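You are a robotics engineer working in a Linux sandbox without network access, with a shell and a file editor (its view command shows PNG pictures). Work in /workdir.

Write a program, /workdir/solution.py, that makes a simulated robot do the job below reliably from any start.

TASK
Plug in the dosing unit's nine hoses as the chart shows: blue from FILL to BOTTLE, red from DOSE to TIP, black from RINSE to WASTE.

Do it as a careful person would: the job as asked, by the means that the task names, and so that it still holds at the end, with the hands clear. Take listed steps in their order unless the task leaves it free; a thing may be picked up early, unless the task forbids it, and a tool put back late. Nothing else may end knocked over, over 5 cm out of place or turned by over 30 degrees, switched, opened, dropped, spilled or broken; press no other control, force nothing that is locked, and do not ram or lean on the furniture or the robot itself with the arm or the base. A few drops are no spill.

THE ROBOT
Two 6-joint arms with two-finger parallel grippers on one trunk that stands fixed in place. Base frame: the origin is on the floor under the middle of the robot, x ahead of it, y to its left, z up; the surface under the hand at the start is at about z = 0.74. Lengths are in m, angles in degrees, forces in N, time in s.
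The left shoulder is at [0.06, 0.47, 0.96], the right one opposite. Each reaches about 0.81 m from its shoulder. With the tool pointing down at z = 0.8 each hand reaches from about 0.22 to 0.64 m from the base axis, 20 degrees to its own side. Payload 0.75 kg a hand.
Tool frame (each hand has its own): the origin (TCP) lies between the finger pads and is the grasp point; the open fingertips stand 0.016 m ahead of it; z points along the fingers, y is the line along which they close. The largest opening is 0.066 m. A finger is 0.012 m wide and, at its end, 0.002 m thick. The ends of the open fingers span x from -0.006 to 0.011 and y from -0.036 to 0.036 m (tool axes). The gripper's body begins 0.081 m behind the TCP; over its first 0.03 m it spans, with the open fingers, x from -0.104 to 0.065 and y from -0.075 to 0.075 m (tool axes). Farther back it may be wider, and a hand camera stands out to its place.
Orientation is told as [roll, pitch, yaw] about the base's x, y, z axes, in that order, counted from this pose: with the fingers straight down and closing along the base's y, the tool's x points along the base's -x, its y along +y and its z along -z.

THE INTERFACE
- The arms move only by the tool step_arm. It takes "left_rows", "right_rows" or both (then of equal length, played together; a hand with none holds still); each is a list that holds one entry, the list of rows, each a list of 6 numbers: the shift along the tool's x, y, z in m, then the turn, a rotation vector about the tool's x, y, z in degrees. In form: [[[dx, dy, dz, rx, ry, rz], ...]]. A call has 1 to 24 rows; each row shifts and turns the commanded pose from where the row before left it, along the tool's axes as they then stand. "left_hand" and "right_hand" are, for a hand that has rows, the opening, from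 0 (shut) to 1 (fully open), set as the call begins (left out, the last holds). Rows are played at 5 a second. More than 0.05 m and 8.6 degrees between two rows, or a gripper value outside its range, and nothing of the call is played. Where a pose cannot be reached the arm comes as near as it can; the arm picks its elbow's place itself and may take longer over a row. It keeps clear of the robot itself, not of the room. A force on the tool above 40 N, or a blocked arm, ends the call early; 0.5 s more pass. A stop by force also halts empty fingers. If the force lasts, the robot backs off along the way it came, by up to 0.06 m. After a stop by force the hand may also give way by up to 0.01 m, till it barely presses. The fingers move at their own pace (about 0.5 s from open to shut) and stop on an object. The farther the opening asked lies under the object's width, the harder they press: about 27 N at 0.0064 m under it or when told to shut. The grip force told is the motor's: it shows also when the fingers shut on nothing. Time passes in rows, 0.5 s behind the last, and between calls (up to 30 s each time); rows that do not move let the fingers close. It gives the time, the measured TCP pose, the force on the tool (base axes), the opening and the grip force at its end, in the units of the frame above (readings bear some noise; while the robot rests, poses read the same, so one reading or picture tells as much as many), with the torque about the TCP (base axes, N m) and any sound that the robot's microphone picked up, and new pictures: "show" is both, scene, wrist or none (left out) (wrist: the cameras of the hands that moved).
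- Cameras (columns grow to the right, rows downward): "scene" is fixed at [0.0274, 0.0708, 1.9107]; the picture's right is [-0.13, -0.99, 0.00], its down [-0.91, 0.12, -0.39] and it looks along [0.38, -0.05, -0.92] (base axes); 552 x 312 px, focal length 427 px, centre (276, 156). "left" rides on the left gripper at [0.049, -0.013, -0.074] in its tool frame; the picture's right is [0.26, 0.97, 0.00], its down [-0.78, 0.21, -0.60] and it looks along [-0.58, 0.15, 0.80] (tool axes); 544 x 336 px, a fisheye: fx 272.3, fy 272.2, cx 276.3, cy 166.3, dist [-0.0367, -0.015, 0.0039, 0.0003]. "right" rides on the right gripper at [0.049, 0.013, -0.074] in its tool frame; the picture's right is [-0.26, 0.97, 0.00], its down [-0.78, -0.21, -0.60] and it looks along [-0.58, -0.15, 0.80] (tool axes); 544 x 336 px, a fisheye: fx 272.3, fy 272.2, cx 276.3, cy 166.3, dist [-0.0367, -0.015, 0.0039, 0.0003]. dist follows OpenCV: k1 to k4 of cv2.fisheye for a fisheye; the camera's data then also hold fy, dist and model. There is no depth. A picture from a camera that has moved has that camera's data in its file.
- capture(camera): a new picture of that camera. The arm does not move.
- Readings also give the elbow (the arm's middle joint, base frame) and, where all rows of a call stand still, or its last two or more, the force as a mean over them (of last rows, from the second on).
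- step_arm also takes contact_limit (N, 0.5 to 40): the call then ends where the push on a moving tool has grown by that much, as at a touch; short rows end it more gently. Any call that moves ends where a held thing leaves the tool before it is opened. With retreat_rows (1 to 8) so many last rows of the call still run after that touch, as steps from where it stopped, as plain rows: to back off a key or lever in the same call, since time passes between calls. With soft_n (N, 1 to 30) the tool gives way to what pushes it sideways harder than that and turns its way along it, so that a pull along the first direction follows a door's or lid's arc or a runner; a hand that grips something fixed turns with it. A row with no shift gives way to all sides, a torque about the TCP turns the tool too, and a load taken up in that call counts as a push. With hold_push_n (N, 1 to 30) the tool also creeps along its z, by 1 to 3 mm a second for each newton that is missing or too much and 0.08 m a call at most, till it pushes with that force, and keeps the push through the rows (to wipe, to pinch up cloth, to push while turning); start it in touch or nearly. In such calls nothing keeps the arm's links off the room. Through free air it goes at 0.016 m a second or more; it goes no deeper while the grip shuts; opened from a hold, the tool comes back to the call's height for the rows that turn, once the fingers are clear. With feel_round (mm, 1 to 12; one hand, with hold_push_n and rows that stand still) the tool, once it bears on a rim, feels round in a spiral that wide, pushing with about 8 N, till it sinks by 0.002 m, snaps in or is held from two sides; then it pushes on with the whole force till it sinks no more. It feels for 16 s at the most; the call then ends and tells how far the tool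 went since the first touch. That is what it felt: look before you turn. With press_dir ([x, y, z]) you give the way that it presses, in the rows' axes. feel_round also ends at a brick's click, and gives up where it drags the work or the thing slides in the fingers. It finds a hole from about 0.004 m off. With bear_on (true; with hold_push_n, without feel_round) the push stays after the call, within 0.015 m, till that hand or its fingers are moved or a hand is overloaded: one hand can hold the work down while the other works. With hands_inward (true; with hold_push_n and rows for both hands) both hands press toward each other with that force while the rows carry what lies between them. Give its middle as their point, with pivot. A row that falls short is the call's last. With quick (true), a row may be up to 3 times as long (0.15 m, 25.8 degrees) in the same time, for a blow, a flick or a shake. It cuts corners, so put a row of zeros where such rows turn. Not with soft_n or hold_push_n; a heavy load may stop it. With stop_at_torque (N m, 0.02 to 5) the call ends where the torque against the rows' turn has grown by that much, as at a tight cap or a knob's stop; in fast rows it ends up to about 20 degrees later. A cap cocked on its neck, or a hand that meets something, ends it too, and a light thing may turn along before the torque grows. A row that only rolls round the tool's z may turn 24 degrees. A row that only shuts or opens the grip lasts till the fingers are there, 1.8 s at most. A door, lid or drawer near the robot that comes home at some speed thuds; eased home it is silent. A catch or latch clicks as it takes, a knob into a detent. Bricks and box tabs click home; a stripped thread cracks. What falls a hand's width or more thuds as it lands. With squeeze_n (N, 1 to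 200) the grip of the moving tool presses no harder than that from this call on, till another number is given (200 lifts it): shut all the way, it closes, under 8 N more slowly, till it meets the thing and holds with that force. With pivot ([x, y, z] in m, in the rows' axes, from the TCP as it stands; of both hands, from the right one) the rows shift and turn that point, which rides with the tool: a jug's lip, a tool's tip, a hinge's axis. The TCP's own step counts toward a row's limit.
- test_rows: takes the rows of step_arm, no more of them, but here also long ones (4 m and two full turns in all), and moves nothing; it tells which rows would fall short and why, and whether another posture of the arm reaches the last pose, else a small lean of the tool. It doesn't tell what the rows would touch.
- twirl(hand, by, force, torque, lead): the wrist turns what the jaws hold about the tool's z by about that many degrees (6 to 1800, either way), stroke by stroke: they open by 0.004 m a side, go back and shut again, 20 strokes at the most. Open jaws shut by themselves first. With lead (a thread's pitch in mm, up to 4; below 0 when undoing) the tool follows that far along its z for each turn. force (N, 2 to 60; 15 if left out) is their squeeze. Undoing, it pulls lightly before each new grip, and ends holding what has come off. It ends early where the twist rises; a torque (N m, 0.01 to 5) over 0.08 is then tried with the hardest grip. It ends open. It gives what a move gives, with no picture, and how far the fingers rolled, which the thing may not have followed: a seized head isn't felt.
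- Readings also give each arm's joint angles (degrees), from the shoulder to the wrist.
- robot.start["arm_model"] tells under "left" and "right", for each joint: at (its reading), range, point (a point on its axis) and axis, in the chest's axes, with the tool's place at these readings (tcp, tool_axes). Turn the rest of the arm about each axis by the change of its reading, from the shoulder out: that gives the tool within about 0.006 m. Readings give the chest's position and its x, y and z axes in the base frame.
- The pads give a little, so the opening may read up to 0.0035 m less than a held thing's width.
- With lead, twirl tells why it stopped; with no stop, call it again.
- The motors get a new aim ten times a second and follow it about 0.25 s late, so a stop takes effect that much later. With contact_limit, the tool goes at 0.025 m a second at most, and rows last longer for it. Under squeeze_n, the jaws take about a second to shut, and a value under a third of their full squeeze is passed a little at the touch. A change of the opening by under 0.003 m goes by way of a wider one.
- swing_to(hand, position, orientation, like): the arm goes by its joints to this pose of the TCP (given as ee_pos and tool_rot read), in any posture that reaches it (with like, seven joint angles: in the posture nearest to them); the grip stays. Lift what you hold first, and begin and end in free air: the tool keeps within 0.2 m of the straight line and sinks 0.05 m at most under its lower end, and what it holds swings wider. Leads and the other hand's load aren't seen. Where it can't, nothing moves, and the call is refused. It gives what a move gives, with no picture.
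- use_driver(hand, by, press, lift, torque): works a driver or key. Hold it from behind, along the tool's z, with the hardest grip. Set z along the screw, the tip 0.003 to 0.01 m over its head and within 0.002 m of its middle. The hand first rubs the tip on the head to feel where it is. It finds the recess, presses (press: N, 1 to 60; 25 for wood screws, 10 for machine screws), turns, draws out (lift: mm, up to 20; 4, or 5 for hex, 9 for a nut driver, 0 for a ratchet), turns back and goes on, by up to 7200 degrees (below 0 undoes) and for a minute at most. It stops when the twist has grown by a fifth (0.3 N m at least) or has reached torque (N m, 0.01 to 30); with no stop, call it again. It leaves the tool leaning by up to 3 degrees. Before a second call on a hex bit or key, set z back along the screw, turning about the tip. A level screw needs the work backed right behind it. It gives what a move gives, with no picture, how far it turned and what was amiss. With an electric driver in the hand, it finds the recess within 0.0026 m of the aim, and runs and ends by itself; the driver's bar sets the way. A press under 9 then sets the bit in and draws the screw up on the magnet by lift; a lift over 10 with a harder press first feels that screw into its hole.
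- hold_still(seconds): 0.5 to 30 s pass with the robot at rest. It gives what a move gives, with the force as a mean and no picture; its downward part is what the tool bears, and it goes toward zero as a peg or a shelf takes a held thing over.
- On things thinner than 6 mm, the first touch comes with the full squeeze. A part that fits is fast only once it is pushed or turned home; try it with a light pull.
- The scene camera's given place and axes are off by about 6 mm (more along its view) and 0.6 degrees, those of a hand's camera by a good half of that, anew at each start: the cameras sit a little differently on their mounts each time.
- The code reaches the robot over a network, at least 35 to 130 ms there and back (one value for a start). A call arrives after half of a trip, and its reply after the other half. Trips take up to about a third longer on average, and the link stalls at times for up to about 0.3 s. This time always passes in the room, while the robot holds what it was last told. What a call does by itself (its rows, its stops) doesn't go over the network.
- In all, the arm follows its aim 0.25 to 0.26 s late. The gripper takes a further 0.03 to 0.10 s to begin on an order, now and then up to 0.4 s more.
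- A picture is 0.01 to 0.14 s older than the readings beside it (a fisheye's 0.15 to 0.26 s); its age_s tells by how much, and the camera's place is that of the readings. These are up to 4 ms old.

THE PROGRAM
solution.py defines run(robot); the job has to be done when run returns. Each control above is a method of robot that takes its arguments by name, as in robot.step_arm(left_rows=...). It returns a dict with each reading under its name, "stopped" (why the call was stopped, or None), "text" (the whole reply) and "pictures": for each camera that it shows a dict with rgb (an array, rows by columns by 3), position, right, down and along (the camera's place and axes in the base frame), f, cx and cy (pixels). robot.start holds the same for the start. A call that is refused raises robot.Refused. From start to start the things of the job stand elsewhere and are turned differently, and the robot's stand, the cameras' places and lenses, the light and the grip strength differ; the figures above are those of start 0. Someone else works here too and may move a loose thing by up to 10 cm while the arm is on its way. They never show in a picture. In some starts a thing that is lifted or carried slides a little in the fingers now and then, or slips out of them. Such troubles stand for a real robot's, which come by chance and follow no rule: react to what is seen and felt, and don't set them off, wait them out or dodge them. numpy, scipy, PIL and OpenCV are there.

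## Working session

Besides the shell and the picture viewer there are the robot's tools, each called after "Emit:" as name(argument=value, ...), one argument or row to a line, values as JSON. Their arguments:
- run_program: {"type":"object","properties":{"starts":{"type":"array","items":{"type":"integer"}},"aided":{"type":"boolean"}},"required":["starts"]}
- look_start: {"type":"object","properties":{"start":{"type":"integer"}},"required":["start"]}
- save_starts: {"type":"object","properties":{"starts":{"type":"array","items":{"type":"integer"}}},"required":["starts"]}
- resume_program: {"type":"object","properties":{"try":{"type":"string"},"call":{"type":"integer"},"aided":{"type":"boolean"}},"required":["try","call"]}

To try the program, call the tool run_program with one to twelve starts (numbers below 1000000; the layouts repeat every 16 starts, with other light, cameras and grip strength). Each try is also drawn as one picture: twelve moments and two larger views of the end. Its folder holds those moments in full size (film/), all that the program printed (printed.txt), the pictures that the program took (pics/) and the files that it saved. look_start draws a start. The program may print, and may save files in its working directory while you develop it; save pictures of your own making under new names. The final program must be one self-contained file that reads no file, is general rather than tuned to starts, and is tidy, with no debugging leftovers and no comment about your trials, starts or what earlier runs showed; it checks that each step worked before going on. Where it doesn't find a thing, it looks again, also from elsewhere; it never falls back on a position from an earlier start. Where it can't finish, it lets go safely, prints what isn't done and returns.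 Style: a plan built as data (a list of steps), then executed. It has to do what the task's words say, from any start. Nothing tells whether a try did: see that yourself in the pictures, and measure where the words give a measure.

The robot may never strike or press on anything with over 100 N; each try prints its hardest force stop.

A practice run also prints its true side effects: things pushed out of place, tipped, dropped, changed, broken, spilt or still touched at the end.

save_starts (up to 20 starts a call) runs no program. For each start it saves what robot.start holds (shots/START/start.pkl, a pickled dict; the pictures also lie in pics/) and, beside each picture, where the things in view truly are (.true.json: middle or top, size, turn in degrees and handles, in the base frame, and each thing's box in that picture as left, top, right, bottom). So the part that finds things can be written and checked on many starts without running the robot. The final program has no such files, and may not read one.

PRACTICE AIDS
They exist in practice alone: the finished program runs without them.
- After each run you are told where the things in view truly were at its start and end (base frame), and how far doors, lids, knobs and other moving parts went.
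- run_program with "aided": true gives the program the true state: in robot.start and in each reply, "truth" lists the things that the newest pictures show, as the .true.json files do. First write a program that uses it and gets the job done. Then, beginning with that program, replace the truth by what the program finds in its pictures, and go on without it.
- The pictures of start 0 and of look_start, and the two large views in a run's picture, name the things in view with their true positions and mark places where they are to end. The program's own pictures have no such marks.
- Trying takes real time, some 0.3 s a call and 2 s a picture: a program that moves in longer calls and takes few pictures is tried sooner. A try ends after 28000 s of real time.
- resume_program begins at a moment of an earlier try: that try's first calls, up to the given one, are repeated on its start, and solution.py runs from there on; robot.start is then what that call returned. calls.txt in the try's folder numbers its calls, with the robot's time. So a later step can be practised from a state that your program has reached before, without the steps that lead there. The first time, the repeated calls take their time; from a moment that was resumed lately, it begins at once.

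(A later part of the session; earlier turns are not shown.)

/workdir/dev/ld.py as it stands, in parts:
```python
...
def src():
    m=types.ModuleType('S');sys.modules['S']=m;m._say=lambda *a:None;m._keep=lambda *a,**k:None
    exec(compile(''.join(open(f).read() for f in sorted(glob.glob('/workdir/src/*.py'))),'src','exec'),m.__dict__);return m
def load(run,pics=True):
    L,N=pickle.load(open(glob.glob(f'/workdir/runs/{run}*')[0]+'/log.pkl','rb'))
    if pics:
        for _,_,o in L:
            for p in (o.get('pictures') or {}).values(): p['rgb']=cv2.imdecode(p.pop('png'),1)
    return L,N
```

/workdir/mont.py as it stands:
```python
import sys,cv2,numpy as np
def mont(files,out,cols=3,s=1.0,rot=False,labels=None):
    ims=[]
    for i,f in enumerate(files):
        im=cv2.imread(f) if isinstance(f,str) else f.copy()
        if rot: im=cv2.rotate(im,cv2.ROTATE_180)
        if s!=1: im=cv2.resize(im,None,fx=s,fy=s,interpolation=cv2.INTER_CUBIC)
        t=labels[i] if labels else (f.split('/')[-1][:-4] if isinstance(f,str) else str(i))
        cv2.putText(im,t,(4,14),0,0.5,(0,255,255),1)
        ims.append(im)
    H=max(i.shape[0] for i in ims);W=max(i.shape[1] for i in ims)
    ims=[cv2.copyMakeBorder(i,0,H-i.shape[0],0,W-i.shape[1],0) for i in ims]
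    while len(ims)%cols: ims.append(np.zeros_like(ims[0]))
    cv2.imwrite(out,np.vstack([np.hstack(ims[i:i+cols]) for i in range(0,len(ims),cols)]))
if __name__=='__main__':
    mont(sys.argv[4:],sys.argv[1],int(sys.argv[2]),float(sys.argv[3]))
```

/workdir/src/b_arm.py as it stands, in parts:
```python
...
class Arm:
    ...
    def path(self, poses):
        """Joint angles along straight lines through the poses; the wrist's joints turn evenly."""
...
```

```bash
cd /workdir && ls && ls src dev runs && cat src/a_geometry.py src/b_arm.py
```

```text
dev
mont.py
pics
runs
sh.py
shots
solution.py
src
start0
t0.py
t1.py
t10.py
t11.py
t12.py
t13.py
t2.py
t3.py
t4.py
t5.py
t6.py
t7.py
t8.py
t9.py
v
dev:
base.py
e1.py
e2.py
e3.py
g1.py
harness.py
ld.py
mk.sh
plug0.py
rings0.py
vis0.py
x2.py
x3.py

runs:
002_start11
003_start0
004_start0
005_start0
005_start16
006_start0
007_start0
008_start0
009_start0

src:
a_geometry.py
b_arm.py
c_calibration.py
"""Plugs the dosing unit's nine hoses in as its chart shows.

Both arms are first calibrated on the printed rings of the sockets. Then, module by module, each
hose goes into its lower socket and is laid out on the table, and its free plug is fetched from
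there to the upper socket. Lengths are in m and angles in radians; a pose is a 4 x 4 matrix.
"""
from dataclasses import dataclass

import cv2
import numpy as np
from scipy import ndimage
from scipy.optimize import least_squares
from scipy.spatial.transform import Rotation

DEG = np.pi / 180
X, Y, Z = np.eye(3)
TABLE = 0.74
COLOURS = ("blue", "red", "black")
MODULES = ("ACID", "ALKALI", "HARDNESS")

# The unit's frame: origin at the middle lower socket, x into the face, y to the left, z up.
# Sockets 0 to 8 are the lower ones from left to right, 9 to 17 the upper ones.
SOCKETS = np.array([[0.055 * row, 0.116 * (1 - module) + 0.034 * (1 - column), 0.056 * row]
                    for row in (0, 1) for module in range(3) for column in range(3)])
SOCKET_HEIGHT = 0.034
RING = 0.008
UNIT_BOXES = np.array([[[0.0, -0.182, -0.04], [0.24, 0.182, 0.024]],
                       [[0.055, -0.172, 0.0], [0.2, 0.172, 0.08]],
                       [[0.24, -0.21, -0.04], [0.5, 0.21, 0.4]]]
                      + [[[0.12, y - 0.018, 0.0], [0.16, y + 0.018, 0.18]] for y in (-0.116, 0, 0.116)])


class Trouble(Exception):
    """A step did not work out."""


# ---------------------------------------------------------------- geometry

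def frame(place=(0, 0, 0), turn=(0, 0, 0)):
    """The pose with this origin and rotation vector."""
    pose = np.eye(4)
    pose[:3, :3] = cv2.Rodrigues(np.array(turn, float))[0]
    pose[:3, 3] = place
    return pose


def inverse(pose):
    return np.linalg.inv(pose)


def carried(pose, points):
    return np.asarray(points) @ pose[:3, :3].T + pose[:3, 3]


def difference(start, end):
    """Shift and rotation vector from one pose to another, in the axes of the first."""
    step = inverse(start) @ end
    return np.r_[step[:3, 3], Rotation.from_matrix(step[:3, :3]).as_rotvec()]


def shifted(pose, shift):
    return frame(shift) @ pose


def heading(pose):
    return np.arctan2(pose[1, 0], pose[0, 0])


def wrapped(angle):
    return (angle + np.pi) % (2 * np.pi) - np.pi


def norm(vectors):
    return np.linalg.norm(vectors, axis=-1)


def direction(vectors):
    return vectors / (norm(vectors)[..., None] + 1e-12)


def tool_pose(place, yaw=0.0, tilt=0.0, roll=0.0):
    """Fingers down, then tilted forward, rolled about the forward line and turned about z."""
    return frame(place, yaw * Z) @ frame(turn=roll * X) @ frame(turn=(np.pi - tilt) * Y)


def box_distance(points, boxes):
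    """The distance of each point from the nearest box; negative inside one."""
    outside = np.maximum(boxes[:, 0] - points[..., None, :], points[..., None, :] - boxes[:, 1])
    return (norm(np.maximum(outside, 0)) + np.minimum(outside.max(-1), 0)).min(-1)


class Camera:
    """A fisheye picture with the pose that it was taken from."""

    def __init__(self, picture, pose):
        self.picture, self.pose = picture, pose
        self.eye = pose[:3, 3]
        self.focal = np.array([picture["f"], picture["fy"]])
        self.centre = np.array([picture["cx"], picture["cy"]])
        self.size = np.array(picture["rgb"].shape[1::-1])

    def at(self, pose):
        return Camera(self.picture, pose)

    def seen_from(self, pose):
        return self.at(inverse(pose) @ self.pose)

    def nudged(self, change):
        return self.at(self.pose @ frame(change[:3], change[3:]))

    def stretch(self, angle):
        square, k = angle * angle, self.picture["dist"]
        return 1 + square * (k[0] + square * (k[1] + square * (k[2] + square * k[3])))

    def project(self, points):
        local = (np.asarray(points) - self.eye) @ self.pose[:3, :3]
        radius = np.hypot(local[..., 0], local[..., 1]) + 1e-12
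        angle = np.minimum(np.arctan2(radius, local[..., 2]), 1.5)
        return local[..., :2] * (angle * self.stretch(angle) / radius)[..., None] * self.focal + self.centre

    def ray(self, pixels):
        flat = (np.asarray(pixels, float) - self.centre) / self.focal
        angle = radius = norm(flat)[..., None]
        for _ in range(6):
            angle = radius / self.stretch(angle)
        return np.concatenate([direction(flat) * np.sin(angle), np.cos(angle)], -1) @ self.pose[:3, :3].T

    def on_level(self, pixels, height):
        ray = self.ray(pixels)
        return self.eye + ray * ((height - self.eye[2]) / ray[..., 2])[..., None]

    def shows(self, pixels, margin=3):
        inside = ((pixels > margin) & (pixels < self.size - 1 - margin)).all(-1)
        return inside & (norm((pixels - self.centre) / self.focal) < 0.98)

    def edge_normals(self, points, tangents, outward):
        """Pixels of points on edges, and the edges' outward normals in the picture."""
        pixels = self.project(points)
        along = self.project(points + 1e-4 * direction(tangents)) - pixels
        normals = direction(along[..., ::-1] * [1, -1])
        side = ((self.project(points + 1e-3 * outward) - pixels) * normals).sum(-1)
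        return pixels, normals * np.sign(side)[..., None]

    def layer(self, name):
        """Log brightness, or how strongly each pixel shows a hose colour."""
        if name not in self.picture:
            rgb = self.picture["rgb"].astype(np.float32)
            if name in ("red", "blue"):
                own = 0 if name == "red" else 2
                self.picture[name] = (rgb[..., own] - (rgb[..., 1] + rgb[..., 2 - own]) / 2) / 100
            else:
                self.picture[name] = np.log(rgb.mean(2) + 10) * (-1 if name == "black" else 1)
        return self.picture[name]

    def slopes(self, name, blur):
        key = (name, blur)
        if key not in self.picture:
            self.picture[key] = np.dstack([ndimage.gaussian_filter(self.layer(name), blur, order=order)
                                           for order in ((0, 1), (1, 0))])
        return self.picture[key]

    def sample(self, name, points):
        return sample(self.layer(name), self.project(points))


def sample(image, pixels):
    pixels = np.asarray(pixels, np.float32)
    rows = pixels.reshape(-1, pixels.shape[-2], 2)
    values = cv2.remap(image, rows, None, cv2.INTER_LINEAR, borderMode=cv2.BORDER_REPLICATE)
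    return values.reshape(pixels.shape[:-1] + image.shape[2:])


def grid(middle, across, down, half_width, half_height, step):
    """A raster of points on a plane, to resample a picture on."""
    columns, rows = (np.arange(-round(half / step), round(half / step) + 1) * step
                     for half in (half_width, half_height))
    return middle + columns[None, :, None] * across + rows[:, None, None] * down


def peak(profiles):
    """Place (in samples from the middle) and height of each row's maximum; height 0 at its ends."""
    rows, count = np.arange(len(profiles)), profiles.shape[1]
    best = profiles.argmax(1)
    inner = best.clip(1, count - 2)
    before, here, after = (profiles[rows, inner + k] for k in (-1, 0, 1))
    fine = (0.5 * (before - after) / np.minimum(before - 2 * here + after, -1e-9)).clip(-1, 1)
    return inner + fine - (count - 1) / 2, np.where(best == inner, here, 0)


def fall_profiles(image, pixels, normals, reach):
    """How fast the image falls off along each normal, in half pixels up to reach either way."""
    offsets = np.arange(-reach - 3, reach + 3.01, 0.5)
    values = sample(image, pixels[:, None] + normals[:, None] * offsets[:, None])
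    return -2 * ndimage.gaussian_filter1d(values, 1.5, axis=1, order=1)[:, 6:-6]


def maxima(score, size, least):
    """Rows and columns of the local maxima above least, the highest first."""
    rows, columns = np.nonzero((score == ndimage.maximum_filter(score, size)) & (score > least))
    return sorted(zip(rows, columns), key=lambda at: -score[at])


# ---------------------------------------------------------------- the arms

JOINTS = [0, 1, 3, 4, 5, 6]
LIMITS = np.array([[-170, 170], [-98, 66], [16, 172], [-170, 170], [13, 120], [-171, 171]]) * DEG
FULL_GAP = 0.066
ROW_SHIFT, ROW_TURN, CALL_ROWS = 0.034, 7 * DEG, 24
# Averaging a path over one swing of a hanging hose (in rows) leaves the hose at rest.
SMOOTHING = np.array([0.8, 1, 1, 1, 0.8]) / 4.6


class Arm:
    """One arm. Its joint angles are the true ones: the readings plus the calibrated offsets."""

    def __init__(self, robot, side):
        self.robot, self.side = robot, side
        self.sign = 1 if side == "left" else -1
        model = robot.start["arm_model"][side]
        points, angles = np.array(model["point"]), np.radians(model["at"])
        upper = points[3] - points[1]
        self.shoulder = points[1] + robot.start["chest position"]
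        self.upper, self.fore = norm(upper), norm(points[5] - points[3])
        self.hand = norm(np.array(model["tcp"]) - points[5])
        self.crank = np.arctan2(upper @ [np.cos(angles[0]), np.sin(angles[0]), 0], upper[2]) - angles[1]
        self.offsets = np.zeros(6)
        self.note(robot.start)
        picture = robot.start["pictures"][side]
        seen = frame(picture["position"])
        seen[:3, :3] = Rotation.from_matrix(np.array([picture[k] for k in ("right", "down", "along")]).T).as_matrix()
        self.mount = inverse(self.pose()) @ seen
        self.aim, self.synced = self.reading, False
        # How far the aim must lead each joint while it turns down (row 0) and up (row 1).
        self.lead = np.array([[-0.15, -1.5, -0.7, 0, 0, 0], [0.15, -0.25, 0.05, 0, 0, 0]]) * DEG
        self.way = np.zeros(6, int)
        self.sounds = []

    def note(self, reply):
        self.reply = reply
        told = frame(reply[self.side + "_ee_pos"])
        told[:3, :3] = Rotation.from_euler("xyz", reply[self.side + "_tool_rot"], degrees=True).as_matrix()
        near = np.radians(reply[self.side + "_joint angles"])[JOINTS]
        exact = self.solve(told @ frame(turn=np.pi * Y))
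        self.reading = near if exact is None or np.abs(exact - near).max() > 2 * DEG else exact
        self.gap = reply[self.side + "_finger_gap"]
        self.force = np.array(reply[self.side + "_ft_force"])

    @property
    def joints(self):
        return self.reading + self.offsets

    def links(self, q):
        """Elbow, wrist and the forearm's frame."""
        base = frame(self.shoulder, q[0] * Z)
        elbow = carried(base @ frame(turn=(q[1] + self.crank) * Y), self.upper * Z)
        forearm = frame(elbow, q[0] * Z) @ frame(turn=(q[1] + q[2]) * Y) @ frame(self.fore * Z)
        return elbow, forearm[:3, 3], forearm

    def pose(self, q=None):
        q = self.joints if q is None else q
        wrist = frame(turn=q[3] * Z) @ frame(turn=q[4] * Y) @ frame(self.hand * Z, q[5] * Z)
        return self.links(q)[2] @ wrist

    def jacobian(self, q):
        """How the grasp point moves with each joint."""
        place = self.pose(q)[:3, 3]
        return np.array([self.pose(q + 1e-6 * unit)[:3, 3] - place for unit in np.eye(6)]).T / 1e-6

    def solve(self, pose):
        """The joint angles for a pose, elbow up and wrist bent down; None if it is too far."""
        reach = carried(pose, -self.hand * Z) - self.shoulder
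        cosine = (reach @ reach - self.upper ** 2 - self.fore ** 2) / (2 * self.upper * self.fore)
        if abs(cosine) > 1:
            return None
        bend = np.arccos(cosine)
        inner = np.arctan2(self.fore * np.sin(bend), self.upper + self.fore * cosine)
        lift = np.arctan2(np.hypot(*reach[:2]), reach[2]) - inner - self.crank
        q = np.array([np.arctan2(reach[1], reach[0]), lift, bend + self.crank, 0, 0, 0])
        rest = self.links(q)[2][:3, :3].T @ pose[:3, :3]
        q[3:] = (np.arctan2(rest[1, 2], rest[0, 2]), np.arccos(rest[2, 2].clip(-1, 1)),
                 np.arctan2(rest[2, 1], -rest[2, 0]))
        return q

    def margin(self, pose):
        """How far the joints stay from their limits in a pose; negative if it can't be taken."""
        q = self.solve(pose)
        if q is None:
            return -np.pi
        spare = np.minimum(q - self.offsets - LIMITS[:, 0], LIMITS[:, 1] - q + self.offsets)
        return min(spare.min(), (q[2] - self.crank - 14 * DEG) / 2)

    def reaches(self, pose):
        return self.margin(pose) >= 0

    def path(self, poses):
        """Joint angles along straight lines through the poses; the wrist's joints turn evenly."""
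        path = [self.joints]
        for pose in poses:
            start, end = path[-1], self.solve(pose)
            if self.margin(pose) < -4 * DEG:
                raise Trouble("a pose is out of reach")
            first, last = self.pose(start)[:3, 3], pose[:3, 3]
            count = int(max(norm(last - first) / 0.012, np.abs(end - start).max() / (4 * DEG))) + 1
            for share in np.arange(1, count) / count:
                q = start + share * (end - start)
                slope = self.jacobian(q)[:, :3]
                for _ in range(3):
                    miss = first + share * (last - first) - self.pose(q)[:3, 3]
                    q[:3] += np.linalg.solve(slope.T @ slope + 2e-4 * np.eye(3), slope.T @ miss)
                    q[2] = max(q[2], self.crank + 10 * DEG)
                path.append(q)
            path.append(end)

    def move(self, *poses, pace=1.0, gap=None, look=False):
        """Goes through the poses in free air; gives a picture from the end if asked."""
        path = self.path(poses)
        places = [self.pose(q) for q in path]
        steps = np.array([difference(a, b) for a, b in zip(places, places[1:])])
        cost = np.max([norm(steps[:, :3]) / (ROW_SHIFT * pace), norm(steps[:, 3:]) / ROW_TURN,
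                       np.abs(np.diff(path, axis=0)).max(1) / (10 * DEG)], 0)
        clock = np.r_[0, np.cumsum(cost + 1e-9)]
        calls = int(clock[-1] / (CALL_ROWS - len(SMOOTHING) - 1)) + 1
        for call in range(calls):
            times = clock[-1] / calls * (call + np.linspace(0, 1, int(clock[-1] / calls) + 2))
            if len(times) > 3:
                times = np.convolve(np.pad(times, len(SMOOTHING) - 1, "edge"), SMOOTHING, "valid")
            rows = np.array([np.interp(times[1:], clock, column) for column in path.T]).T
            self.follow(rows, gap, look and call == calls - 1)
        return self.camera() if look else None

    def follow(self, rows, gap, look):
        """Plays joint angles, leading each joint by what its friction needs, and learns that lead."""
        lead, way, last = self.aim - self.reading, self.way.copy(), self.joints
        aims, columns = [], np.arange(6)
        driven = np.zeros(6, bool)
        for q in rows:
            wanted = (q > last).astype(int)
            turning = np.abs(q - last) > np.where(wanted == way, 0.01, 0.12) * DEG
            way, last = np.where(turning, wanted, way), np.where(turning, q, last)
            driven |= turning
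            lead = np.where(turning, self.lead[way, columns], lead)
            aims.append(last - self.offsets + lead)
        self.play(aims + aims[-1:] * (look and len(aims) > 2), gap, look)
        change = np.where(driven, self.aim - self.reading - self.lead[way, columns], 0)
        self.lead[way, columns] += change
        self.lead[1 - way, columns] += change * np.where(columns > 2, 1, 0.5 * (way == self.way))
        self.lead[1 - way, columns] += np.maximum(self.lead[0] - self.lead[1], 0) * (1 - 2 * way)
        self.way = way

    def play(self, aims, gap=None, look=False):
        """Sends aims (joint angles as they are read) as rows."""
        rows, last = [], self.pose(self.aim)
        for aim in aims:
            pose = self.pose(aim)
            step = difference(last, pose)
            count = int(max(norm(step[:3]) / 0.049, norm(step[3:]) / (8.5 * DEG))) + 1
            for left in range(count, 0, -1):
                step = difference(last, pose) / left
                rows.append([*map(float, step[:3]), *map(float, step[3:] / DEG)])
                last = last @ frame(step[:3], step[3:])
        self.aim = aims[-1]
        for first in range(0, len(rows), CALL_ROWS):
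            order = {self.side + "_rows": [rows[first:first + CALL_ROWS]]}
            if gap is not None:
                order[self.side + "_hand"] = gap / FULL_GAP
            if look and first + CALL_ROWS >= len(rows):
                order["show"] = "wrist"
            self.call(self.robot.step_arm, **order)

    def call(self, control, **order):
        try:
            self.note(control(**order))
        except self.robot.Refused as refusal:
            self.aim, self.synced = self.reading, False
            raise Trouble(f"the {self.side} arm refused: {refusal}") from refusal
        self.sounds += [line for line in self.reply["text"].splitlines() if line.startswith("heard")]
        if self.reply["stopped"] or "out of reach" in self.reply["text"]:
            self.aim, self.synced = self.reading, False
            raise Trouble(f"the {self.side} arm stopped: {self.reply['stopped'] or 'out of reach'}")

    def swing(self, pose):
        """Goes to a pose in free air by the joints, which also makes the aim known exactly."""
        aim = self.solve(pose) - self.offsets
        told = self.pose(aim)
        angles = Rotation.from_matrix((told @ frame(turn=np.pi * Y))[:3, :3]).as_euler("xyz", degrees=True)
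        self.call(self.robot.swing_to, hand=self.side, position=told[:3, 3].tolist(),
                  orientation=angles.tolist(), like=np.insert(aim / DEG, 2, 0).tolist())
        self.aim, self.synced = aim, True

    def grip(self, gap, look=False):
        self.play([self.aim] * 3, gap, look)
        return self.camera() if look else None

    def camera(self):
        """The hand camera's picture at the present pose, in the base frame."""
        pictures = self.reply.get("pictures") or {}
        if self.side not in pictures:
            pictures = self.robot.capture(camera=self.side)["pictures"]
        return Camera(dict(pictures[self.side]), self.pose() @ self.mount)
```

```bash
cd /workdir && cat src/c_calibration.py dev/g1.py dev/harness.py dev/ld.py dev/plug0.py
```

```text
# ---------------------------------------------------------------- calibration

# Straight pieces of the open fingers' outline as the right camera sees it (tool frame, mm).
FINGER_EDGES = np.array([[[-0.7, 32.7, 12.1], [-16.8, 36.8, -43.9]], [[-1.0, 32.8, 14.0], [2.9, 32.6, 14.0]],
                         [[9.4, 35.2, 13.2], [16.1, 49.1, -19.9]], [[-2.7, -32.9, 12.7], [-19.0, -36.0, -43.4]],
                         [[-1.2, -31.8, 14.3], [2.7, -31.4, 14.3]], [[9.0, -35.3, 13.2], [16.1, -48.5, -20.1]]]) / 1000
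MOUNT_SPREAD = np.array([0.004] * 3 + [0.3 * DEG] * 3)
AROUND = np.array([[0, np.cos(a), np.sin(a)] for a in np.arange(32) * np.pi / 16])


def fit_mount(arm, cameras):
    """Where the hand camera sits, from the open fingers' outline: pose and whitening matrix."""
    picture = dict(cameras[0].picture, light=np.mean([camera.layer("light") for camera in cameras], 0))
    nominal = Camera(picture, arm.mount)
    edges = FINGER_EDGES * [1, -arm.sign, 1]
    shares = [np.linspace(0, 1, count)[:, None] for count in (20, 8, 14) * 2]
    points = np.vstack([a + share * (b - a) for (a, b), share in zip(edges, shares)])
    tangents = np.vstack([0 * share + b - a for (a, b), share in zip(edges, shares)])
    core = np.c_[np.full(len(points), 0.002), 0.04 * np.sign(points[:, 1]), np.full(len(points), -0.012)]
    _, normals = nominal.edge_normals(points, tangents, direction(points - core))
    span = np.arange(-0.012, 0.0121, 0.001)
    shifts = np.stack(np.meshgrid(span, span, span), -1).reshape(-1, 3)
    rise = (sample(nominal.slopes("light", 2.0), nominal.project(points - shifts[:, None])) * normals).sum(-1)
    change = np.r_[shifts[np.tanh(rise / 0.08).sum(1).argmax()] @ arm.mount[:3, :3], 0, 0, 0]
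    for reach in (5, 3, 2):
        pixels, normals = nominal.nudged(change).edge_normals(points, tangents, direction(points - core))
        offsets, strength = peak(-fall_profiles(picture["light"], pixels, normals, reach))
        good, found = strength > 0.06, pixels + normals * offsets[:, None] / 2

        def misses(x):
            off = ((nominal.nudged(x).project(points) - found) * normals).sum(1)
            return np.r_[off[good] / 0.6, x / MOUNT_SPREAD / 2]

        fit = least_squares(misses, change, loss="soft_l1", x_scale=MOUNT_SPREAD)
        change = fit.x
    if (np.abs(fit.fun[:-6]) < 1.5).sum() < 0.6 * len(points):
        return arm.mount, np.diag(1 / MOUNT_SPREAD)
    return nominal.nudged(change).pose, whitening(fit.jac, 0.0003, 0.05 * DEG)


def whitening(jacobian, shift, turn):
    """The matrix that weighs a pose's error by a fit's own spread plus a least spread."""
    spread = np.linalg.inv(jacobian.T @ jacobian) + np.diag([shift ** 2] * 3 + [turn ** 2] * 3)
    return np.linalg.cholesky(np.linalg.inv(spread)).T


def ring_match(camera, points, step, upper):
    """How much each point of a raster on the unit's face looks like an empty socket."""
    radius = norm(grid(np.zeros(3), Y, Z, 0.0105, 0.0105, step / 4))
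    ring, hole = np.abs(radius - RING) < 0.001, radius < 0.0033
    pattern = (ring - 0.4 * hole if upper else -0.5 * ring - hole).astype(np.float32)
    blur = 0.9 * norm(points.mean((0, 1)) - camera.eye) / camera.focal[0] / (step / 4)
    pattern = cv2.GaussianBlur(pattern, (0, 0), blur)[len(radius) // 2 % 4::4, len(radius) // 2 % 4::4]
    match = cv2.matchTemplate(camera.sample("light", points), pattern, cv2.TM_CCOEFF_NORMED)
    return np.pad(match, len(pattern) // 2) * camera.shows(camera.project(points), 8)


def find_unit(camera):
    """The unit's rough pose from the row of lower sockets, or None."""
    best, row = (6.5, None), SOCKETS[:9, 1]
    for distance in (0.36, 0.43, 0.52):
        points = grid([distance, camera.eye[1], TABLE + SOCKET_HEIGHT], Y, Z, 0.36, 0.11, 0.001)
        match = ring_match(camera, points, 0.001, False)
        spots = maxima(match, 9, 0.55)[:30]
        if len(spots) < 6:
            continue
        places = camera.on_level(camera.project([points[at] for at in spots]), TABLE + SOCKET_HEIGHT)
        for a, b in np.argwhere(places[:, None, 1] > places[:, 1] + 0.1):
            span = places[a] - places[b]
            for i, j in np.argwhere(np.abs((row[:, None] - row) / norm(span) - 1) < 0.15):
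                expected = places[b] + span * ((row - row[j]) / (row[i] - row[j]))[:, None]
                miss = norm(expected[:, None] - places).min(1)
                score = np.exp(-(miss / 0.004) ** 2).sum()
                if score > best[0] and abs(span[0]) < 0.6 * span[1]:
                    best = score, frame(expected[4], np.arctan2(-span[0], span[1]) * Z)
    return best[1]


def ring_edges(camera, sockets, reach):
    """Points on the printed rings: on the model, in the picture, and the normals there."""
    step = 0.0002
    radii = RING + np.arange(-round(reach / step) - 10, round(reach / step) + 11) * step
    middles = np.repeat(SOCKETS[sockets], len(AROUND), 0)
    outward = np.tile(AROUND, (len(sockets), 1))
    values = camera.sample("light", middles[:, None] + outward[:, None] * radii[:, None])
    values = ndimage.gaussian_filter1d(values, 1.5, axis=1) * np.where(middles[:, 2:] > 0, 1, -1)
    inner, outer = values[:, 10:-10] - values[:, :-20], values[:, 10:-10] - values[:, 20:]
    offsets, strength = peak(inner + outer)
    at = (np.arange(len(middles)), (inner + outer).argmax(1))
    found = middles + outward * (RING + offsets * step)[:, None]
    pixels, normals = camera.edge_normals(found, np.cross(outward, X), outward)
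    scale = ((camera.project(found + 0.001 * outward) - pixels) * normals).sum(1)
    good = (np.minimum(inner[at], outer[at]) > np.maximum(0.05, 0.31 * strength)) & (strength > 0)
    good = (good & (scale > 0.6) & camera.shows(pixels)).reshape(len(sockets), -1)
    good = (good & (good.sum(1, keepdims=True) >= 10)).ravel()
    return (middles + RING * outward)[good], pixels[good], normals[good]


def track_rings(camera, sockets, windows, spread):
    """Refines a camera's pose in the unit's frame on these empty sockets: the fit, or None."""
    change, spread = np.zeros(6), np.repeat(spread, 3)
    sockets = [k for k in sockets if camera.shows(camera.project(SOCKETS[k]), 8)]
    for window in windows:
        moved, pairs = camera.nudged(change), []
        for k in sockets:
            points = grid(SOCKETS[k], Y, Z, window + 0.011, window + 0.011, 0.0005)
            match = ring_match(moved, points, 0.0005, k > 8)
            if match.max() > 0.55:
                pairs.append((SOCKETS[k], moved.project(points[np.unravel_index(match.argmax(), match.shape)])))
        if not pairs:
            return None
        points, pixels = map(np.array, zip(*pairs))
        change = least_squares(lambda x: np.r_[(camera.nudged(x).project(points) - pixels).ravel(), x / spread],
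                               change, loss="cauchy", f_scale=2, x_scale=spread).x
    for reach in (0.002, 0.001):
        points, pixels, normals = ring_edges(camera.nudged(change), sockets, reach) if sockets else ([],) * 3
        if len(points) < 14:
            return None
        fit = least_squares(
            lambda x: np.r_[((camera.nudged(x).project(points) - pixels) * normals).sum(1) / 0.4, x / spread],
            change, loss="soft_l1", x_scale=spread)
        change = fit.x
    return fit if np.median(np.abs(fit.fun[:-6])) < 0.9 else None


class Calibration:
    """Finds the joints' offsets, the cameras' mounts and the unit's pose from sightings of rings."""

    def __init__(self, arms):
        self.arms, self.unit, self.sightings = arms, None, []
        self.mounts = {arm: (arm.mount, np.diag(1 / MOUNT_SPREAD)) for arm in arms}

    def add(self, arm, camera, fit):
        pose = camera.nudged(fit.x).pose
        self.sightings.append((arm, arm.reading, pose, whitening(fit.jac, 0.0004, 0.1 * DEG)))

    def unpack(self, x):
        parts = {arm: (part[:6], self.mounts[arm][0] @ frame(part[6:9], part[9:]))
                 for arm, part in zip(self.arms, x[4:].reshape(-1, 12))}
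        return frame(x[:3], x[3] * Z), parts

    def misses(self, x):
        unit, parts = self.unpack(x)
        misses = [[(x[2] - TABLE - SOCKET_HEIGHT) / 0.002]]
        for arm, part in zip(self.arms, x[4:].reshape(-1, 12)):
            misses += [part[:6] / (2 * DEG), self.mounts[arm][1] @ part[6:]]
        for arm, reading, seen, weight in self.sightings:
            offsets, mount = parts[arm]
            miss = weight @ difference(unit @ seen, arm.pose(reading + offsets) @ mount)
            misses.append(miss / (1 + miss @ miss / 25) ** 0.25)
        return np.concatenate(misses)

    def update(self):
        x = np.r_[self.unit[:3, 3], heading(self.unit)]
        for arm in self.arms:
            x = np.r_[x, arm.offsets, difference(self.mounts[arm][0], arm.mount)]
        self.fit = least_squares(self.misses, x, x_scale=0.01, ftol=1e-4, max_nfev=20)
        self.unit, parts = self.unpack(self.fit.x)
        for arm, (offsets, mount) in parts.items():
            arm.offsets, arm.mount = offsets, mount


def run(robot):
    arms=[Arm(robot,s) for s in ('left','right')];cal=Calibration(arms)
    park=lambda a:tool_pose([.34,.44*a.sign,1.08])
    for a in arms: a.swing(park(a))
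    for a in arms[::-1]:
        s=a.sign
        cams=[a.move(tool_pose([.29,-.04+.1*s,.97],tilt=22*DEG,yaw=-s*15*DEG),look=True)]
        U=find_unit(cams[0]);_keep('first',side=a.side,pose=cams[0].pose);_say(a.side,'unit',None if U is None else (U[:3,3]*1000,heading(U)/DEG))
        if cal.unit is None: cal.unit=U
        c=cams[0].seen_from(U);fit=track_rings(c,range(18),(.014,.005),(.02,.06));_say(len(fit.fun),fit.x*1000)
        cal.add(a,c,fit);cal.update()
        for p,yaw,tilt,roll in (([-.09,.1,.13],0,10,0),([-.07,.15,.06],-35,15,15),([-.06,.04,.06],25,20,-15),([-.04,.12,.035],0,25,0),([.0,.12,.11],10,0,-20),([-.1,.25,.14],-50,25,0)):
            P=cal.unit@tool_pose(np.array(p)*[1,s,1],yaw*s*DEG,tilt*DEG,roll*s*DEG)
            if not a.reaches(P): _say('skip',p,a.margin(P)/DEG);continue
            cam=a.move(P,look=True);cams.append(cam);c=cam.seen_from(cal.unit);fit=track_rings(c,range(18),(.014,.005),(.01,.04))
            _keep('cal',side=a.side,pose=c.pose)
            _say(p,'err',difference(P,a.pose())*1000,None if fit is None else (len(fit.fun),fit.x*1000))
            if fit is not None: cal.add(a,c,fit)
            if len(cams)==3: cal.mounts[a]=fit_mount(a,cams);_say('mount',difference(a.mount,cal.mounts[a][0])*1000)
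            cal.update();_say('  off',a.offsets/DEG,cal.fit.x[4:].reshape(2,12)[arms.index(a),6:]*1000,cal.unit[:3,3]*1000,heading(cal.unit)/DEG,cal.fit.cost)
        for x,y in ((-.13,.26),(.1,.26),(.1,.42),(-.13,.42),(-.13,.08)):
            pt=carried(cal.unit,[x,y*s,-.034])
            for tilt in (-12,0,12,24):
                P=tool_pose([0,0,0],tilt=tilt*DEG);c=cams[0].at(P@a.mount);r=c.ray([276,100]);P=shifted(P,pt+r*.26/r[2]-c.eye)
                if a.reaches(P): break
            cam=a.move(P,look=True);_keep('survey',side=a.side,pose=cam.pose,unit=cal.unit);_say('survey',x,y,tilt,difference(P,a.pose())*1000,a.lead/DEG)
        a.move(park(a))
    a.swing(shifted(a.pose(),[.002,0,0]));_say(a.reply['text'][-300:],(a.aim-a.reading)/DEG)
    robot.capture(camera='scene');_keep('end',unit=cal.unit)


# ==== development harness
import pickle as _pickle, time as _time, traceback as _tb, os as _os
np.set_printoptions(linewidth=220, suppress=True, precision=2)
_LOG = []; _NOTES = []
class _Logged:
    def __init__(s, robot):
        s._r = robot; s.start = robot.start; s.Refused = robot.Refused; _LOG.append(('start', {}, robot.start))
    def __getattr__(s, name):
        def call(**k):
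            o = getattr(s._r, name)(**k); _LOG.append((name, k, o)); return o
        return call
def _say(*a):
    t = [o['time'] for _, _, o in _LOG if 'time' in o][-1]
    _OUT.write(f'[{len(_LOG)-1} {t}] ' + ' '.join(str(np.round(x, 2)) if isinstance(x, (float, np.ndarray)) else str(x) for x in a) + '\n'); _OUT.flush()
def _keep(kind, **k): _NOTES.append((kind, len(_LOG) - 1, k))
_run = run
def run(robot):
    global _OUT
    _OUT = open('dbg.txt', 'w'); t = _time.time()
    try: _run(_Logged(robot))
    except BaseException:
        _OUT.write(_tb.format_exc()); raise
    finally:
        _say('wall', _time.time() - t, 'cpu', _time.process_time())
        for _, _, o in _LOG:
            for p in (o.get('pictures') or {}).values():
                if 'rgb' in p: p['png'] = cv2.imencode('.png', p.pop('rgb'))[1]
        _pickle.dump((_LOG, _NOTES), open('log.pkl', 'wb'))
import pickle,cv2,sys,glob,numpy as np,types
np.set_printoptions(linewidth=220,suppress=True,precision=2)
sys.path.insert(0,'/workdir')
from mont import mont
def src():
    m=types.ModuleType('S');sys.modules['S']=m;m._say=lambda *a:None;m._keep=lambda *a,**k:None
    exec(compile(''.join(open(f).read() for f in sorted(glob.glob('/workdir/src/*.py'))),'src','exec'),m.__dict__);return m
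def load(run,pics=True):
    L,N=pickle.load(open(glob.glob(f'/workdir/runs/{run}*')[0]+'/log.pkl','rb'))
    if pics:
        for _,_,o in L:
            for p in (o.get('pictures') or {}).values(): p['rgb']=cv2.imdecode(p.pop('png'),1)
    return L,N
from vis0 import *
from scipy import ndimage as ndi
DIM=np.array([.012,.012,.00693,.0215,.0026,.021,.004,.003])
def outline(eye,R,p,d=DIM):
    """points, tangents, outward, kind (0 body rim,1 sleeve,2 nose,3 inner edge), plug frame"""
    fr,re,rad,tip,rn,end,r0,r1=d
    e=R.T@(eye-p);out=[]
    a=np.arange(7)*np.pi/3;C=np.c_[0*a,np.cos(a),np.sin(a)]*rad;N=(C[:-1]+C[1:]);N/=np.linalg.norm(N,axis=1)[:,None]
    seen=((e-C[:-1])*N).sum(1)>0;X=np.array([1.,0,0])
    def add(A,B,o,n,k):
        for t in (np.arange(n)+.5)/n*.9+.05: out.append((A+t*(B-A),B-A,o,k))
    for i in range(6):
        if seen[i] or seen[i-1]: add(C[i]-re*X,C[i]+fr*X,C[i],8,3 if seen[i] and seen[i-1] else 0)
        for s,l in ((1,fr),(-1,re)):
            cap=s*e[0]>l
            if seen[i] or cap: add(C[i]+s*l*X,C[i+1]+s*l*X,N[i] if cap else s*X,3,3 if cap and seen[i] else 0)
    w=np.cross(X,e);w/=np.linalg.norm(w);u=np.cross(w,X);u*=np.sign(u@e)
    for s in (1,-1):
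        add(-re*X+s*r0*w,-end*X+s*r1*w,s*w,4,1);add(fr*X+s*rn*w,(tip-.002)*X+s*rn*w,s*w,4,2)
    v=X-e*(e@X)/(e@e);v/=np.linalg.norm(v)
    for b in (-.7,0,.7):
        o=np.cos(b)*v+np.sin(b)*w;out.append(((tip-.002)*X+.0022*o,np.cross(o,e),o,2))
    P,T,O,K=map(np.array,zip(*out))
    # drop what the body hides or what lies in front of it
    t=np.linspace(-.02,.02,41)[None,:,None];D=(e-P);D/=np.linalg.norm(D,axis=1)[:,None];Q=P[:,None]+t*D[:,None]
    body=(Q[...,0]<fr)&(Q[...,0]>-re)&((Q@N.T).max(-1)<rad*.866+.0003);rr=np.hypot(Q[...,1],Q[...,2])
    thin=((Q[...,0]>fr)&(Q[...,0]<tip)&(rr<rn+.0005))|((Q[...,0]<-re)&(rr<r0))
    keep=np.where(K==1,~body.any(1),np.where(K==2,~body[:,21:].any(1),~thin[:,21:].any(1)))
    return P[keep],T[keep],O[keep],K[keep]
def normals(c,R,p,P,T,O):
    W=P@R.T+p;uv=c.proj(W);t=c.proj(W+T@R.T/np.linalg.norm(T,axis=1)[:,None]*1e-4)-uv
    n=t[:,::-1]*[1,-1];n/=np.linalg.norm(n,axis=1)[:,None]
    return W,uv,n*np.sign(((c.proj(W+O@R.T*1e-3)-uv)*n).sum(1))[:,None]
def signals(rgb,colour):
    f=rgb.astype(np.float32);l=np.log(f.mean(2)+10)
    if colour=='black': return -l,l
    k=0 if colour=='red' else 2
    return (f[...,k]-f[...,1]*.5-f[...,2-k]*.5)/100,l
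def samp(im,uv):
    uv=uv.astype(np.float32);return cv2.remap(im,uv[...,0],uv[...,1],cv2.INTER_LINEAR)
def yawR(a): return Rot.from_rotvec([0,0,a]).as_matrix()
def search(c,colour,p,yaw,dp,dy,step=.001,ny=9):
    b,l=signals(c.rgb,colour);sg=1.2
    G=[[ndi.gaussian_filter(m,sg,order=o) for o in ((0,1),(1,0))] for m in (b,l)]
    s=np.arange(-dp,dp+1e-9,step);D=np.stack(np.meshgrid(s,s,[0]),-1).reshape(-1,3);best=(-9,)
    for a in yaw+np.linspace(-dy,dy,ny):
        R=yawR(a);P,T,O,K=outline(c.p,R,p);W,uv,n=normals(c,R,p,P,T,O);q=c.proj(W[None]+D[:,None])
        g=[-(samp(m[0],q)*n[:,0]+samp(m[1],q)*n[:,1]) for m in G]
        v=np.where(K==2,np.tanh(g[1]/.08)*1.5,np.where(K==3,np.tanh(np.abs(g[1])/.03)*.3,np.tanh(g[0]/.05))).sum(1)/np.where(K==2,1.5,np.where(K==3,.3,1)).sum()
        i=v.argmax()
        if v[i]>best[0]: best=(v[i],p+D[i],a)
    return best
def edgepts(c,colour,R,p,w,d=DIM):
    b,l=signals(c.rgb,colour);P,T,O,K=outline(c.p,R,p,d);W,uv,n=normals(c,R,p,P,T,O)
    s=np.arange(-w-3,w+3.01,.5);q=uv[:,None]+n[:,None]*s[None,:,None]
    g=[-2*ndi.gaussian_filter1d(samp(m,q),1.5,axis=1,order=1) for m in (b,l)]
    g=np.where(K[:,None]==2,g[1],np.where(K[:,None]==3,np.abs(g[1]),g[0]));i=g[:,6:-6].argmax(1)+6;r=np.arange(len(i))
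    sub=.5*(g[r,i-1]-g[r,i+1])/np.minimum(g[r,i-1]-2*g[r,i]+g[r,i+1],-1e-9);ok=(g[r,i]>.025)&(np.abs(sub)<.6)
    return ok,uv+n*(s[i]+sub.clip(-1,1)*.5)[:,None],n,P,K
def refine(c,colour,pose,x,sig):
    x0=x.copy()
    for w in (3,2,1.5):
        ok,uv,n,P,K=edgepts(c,colour,*pose(x),w)
        def res(x):
            R,p=pose(x);return np.r_[((c.proj(P[ok]@R.T+p)-uv[ok])*n[ok]).sum(1)/.5,(x-x0)/sig]
        r=least_squares(res,x,loss='cauchy',f_scale=w/1.5,x_scale=sig);x=r.x
    return x,(np.abs(r.fun[:-len(x)])<2).sum()/len(ok),np.sqrt(np.diag(np.linalg.inv(r.jac.T@r.jac)))
def draw(c,R,p,half=60,s=5,colour=None):
    P,T,O,K=outline(c.p,R,p);uv=c.proj(P@R.T+p);m=np.int32(c.proj(p))
    im=cv2.getRectSubPix(c.rgb[...,::-1].copy(),(2*half+1,2*half+1),tuple(map(float,m)));im=np.uint8(255*(im/255.)**.7);im=cv2.resize(im,None,fx=s,fy=s,interpolation=cv2.INTER_CUBIC)
    for u,k in zip(uv,K): cv2.circle(im,tuple(np.int32((u-m+half+.5)*s)),2,[(0,255,0),(0,255,255),(255,0,255),(255,255,0)][k],-1)
    return im
```

```bash
cd /workdir && cat > t14.py <<'E'
import sys;sys.path.insert(0,'dev')
from ld import *
S=src()
st=pickle.load(open('shots/2/start.pkl','rb'))
print(st.keys())
for s in ('left','right'):
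    m=st['arm_model'][s]
    for k,v in m.items(): print(s,k,np.array(v) if not isinstance(v,str) else v)
    print(st[s+'_joint angles'])
E
python3 t14.py; cat mont.py
```

```text
dict_keys(['stopped', 'text', 'time', 'left_ee_pos', 'left_tool_rot', 'left_ft_force', 'left_ft_torque', 'left_finger_gap', 'left_finger_force', 'left_joint angles', 'left_elbow', 'right_ee_pos', 'right_tool_rot', 'right_ft_force', 'right_ft_torque', 'right_finger_gap', 'right_finger_force', 'right_joint angles', 'right_elbow', 'chest position', 'chest axes', 'pictures', 'arm_model'])
left at [ 64.33  42.08   0.    29.37   0.02 109.52  63.98]
left range [[-175.  175.]
 [-104.   70.]
 [   0.    0.]
 [   2.  178.]
 [-175.  175.]
 [-105.  126.]
 [-175.  175.]]
left point [[ 0.06  0.47 -0.05]
 [ 0.06  0.47  0.  ]
 [ 0.06  0.47  0.  ]
 [ 0.17  0.25  0.18]
 [ 0.25  0.08  0.25]
 [ 0.29 -0.01  0.28]
 [ 0.29 -0.01  0.17]]
left axis [[ 0.    0.   -1.  ]
 [ 0.9   0.43  0.  ]
 [ 0.    0.    0.  ]
 [ 0.9   0.43  0.  ]
 [-0.41  0.85 -0.32]
 [ 0.9   0.43 -0.  ]
 [ 0.01 -0.01  1.  ]]
left slides [False False False False False False False]
left tcp [ 0.29 -0.    0.08]
left tool_axes [[-1.    0.01  0.01]
 [ 0.01  1.    0.01]
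 [-0.01  0.01 -1.  ]]
[64.3, 42.1, 0.0, 29.4, 0.0, 109.5, 64.0]
right at [ 16.82 -12.4    0.    88.19   0.11 104.9   16.78]
right range [[-175.  175.]
 [-104.   70.]
 [   0.    0.]
 [   2.  178.]
 [-175.  175.]
 [-105.  126.]
 [-175.  175.]]
right point [[ 0.06 -0.47 -0.05]
 [ 0.06 -0.47  0.  ]
 [ 0.06 -0.47  0.  ]
 [ 0.05 -0.47  0.31]
 [ 0.24 -0.42  0.35]
 [ 0.33 -0.39  0.38]
 [ 0.33 -0.39  0.27]]
right axis [[ 0.    0.    1.  ]
 [-0.29  0.96  0.  ]
 [ 0.    0.    0.  ]
 [-0.29  0.96  0.  ]
 [ 0.93  0.28  0.25]
 [-0.29  0.96  0.  ]
 [-0.01 -0.   -1.  ]]
right slides [False False False False False False False]
right tcp [ 0.33 -0.39  0.18]
right tool_axes [[-1.   -0.    0.01]
 [-0.    1.   -0.  ]
 [-0.01 -0.   -1.  ]]
[16.8, -12.4, 0.0, 88.2, 0.1, 104.9, 16.8]
import sys,cv2,numpy as np
def mont(files,out,cols=3,s=1.0,rot=False,labels=None):
    ims=[]
    for i,f in enumerate(files):
        im=cv2.imread(f) if isinstance(f,str) else f.copy()
        if rot: im=cv2.rotate(im,cv2.ROTATE_180)
        if s!=1: im=cv2.resize(im,None,fx=s,fy=s,interpolation=cv2.INTER_CUBIC)
        t=labels[i] if labels else (f.split('/')[-1][:-4] if isinstance(f,str) else str(i))
        cv2.putText(im,t,(4,14),0,0.5,(0,255,255),1)
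        ims.append(im)
    H=max(i.shape[0] for i in ims);W=max(i.shape[1] for i in ims)
    ims=[cv2.copyMakeBorder(i,0,H-i.shape[0],0,W-i.shape[1],0) for i in ims]
    while len(ims)%cols: ims.append(np.zeros_like(ims[0]))
    cv2.imwrite(out,np.vstack([np.hstack(ims[i:i+cols]) for i in range(0,len(ims),cols)]))
if __name__=='__main__':
    mont(sys.argv[4:],sys.argv[1],int(sys.argv[2]),float(sys.argv[3]))
```

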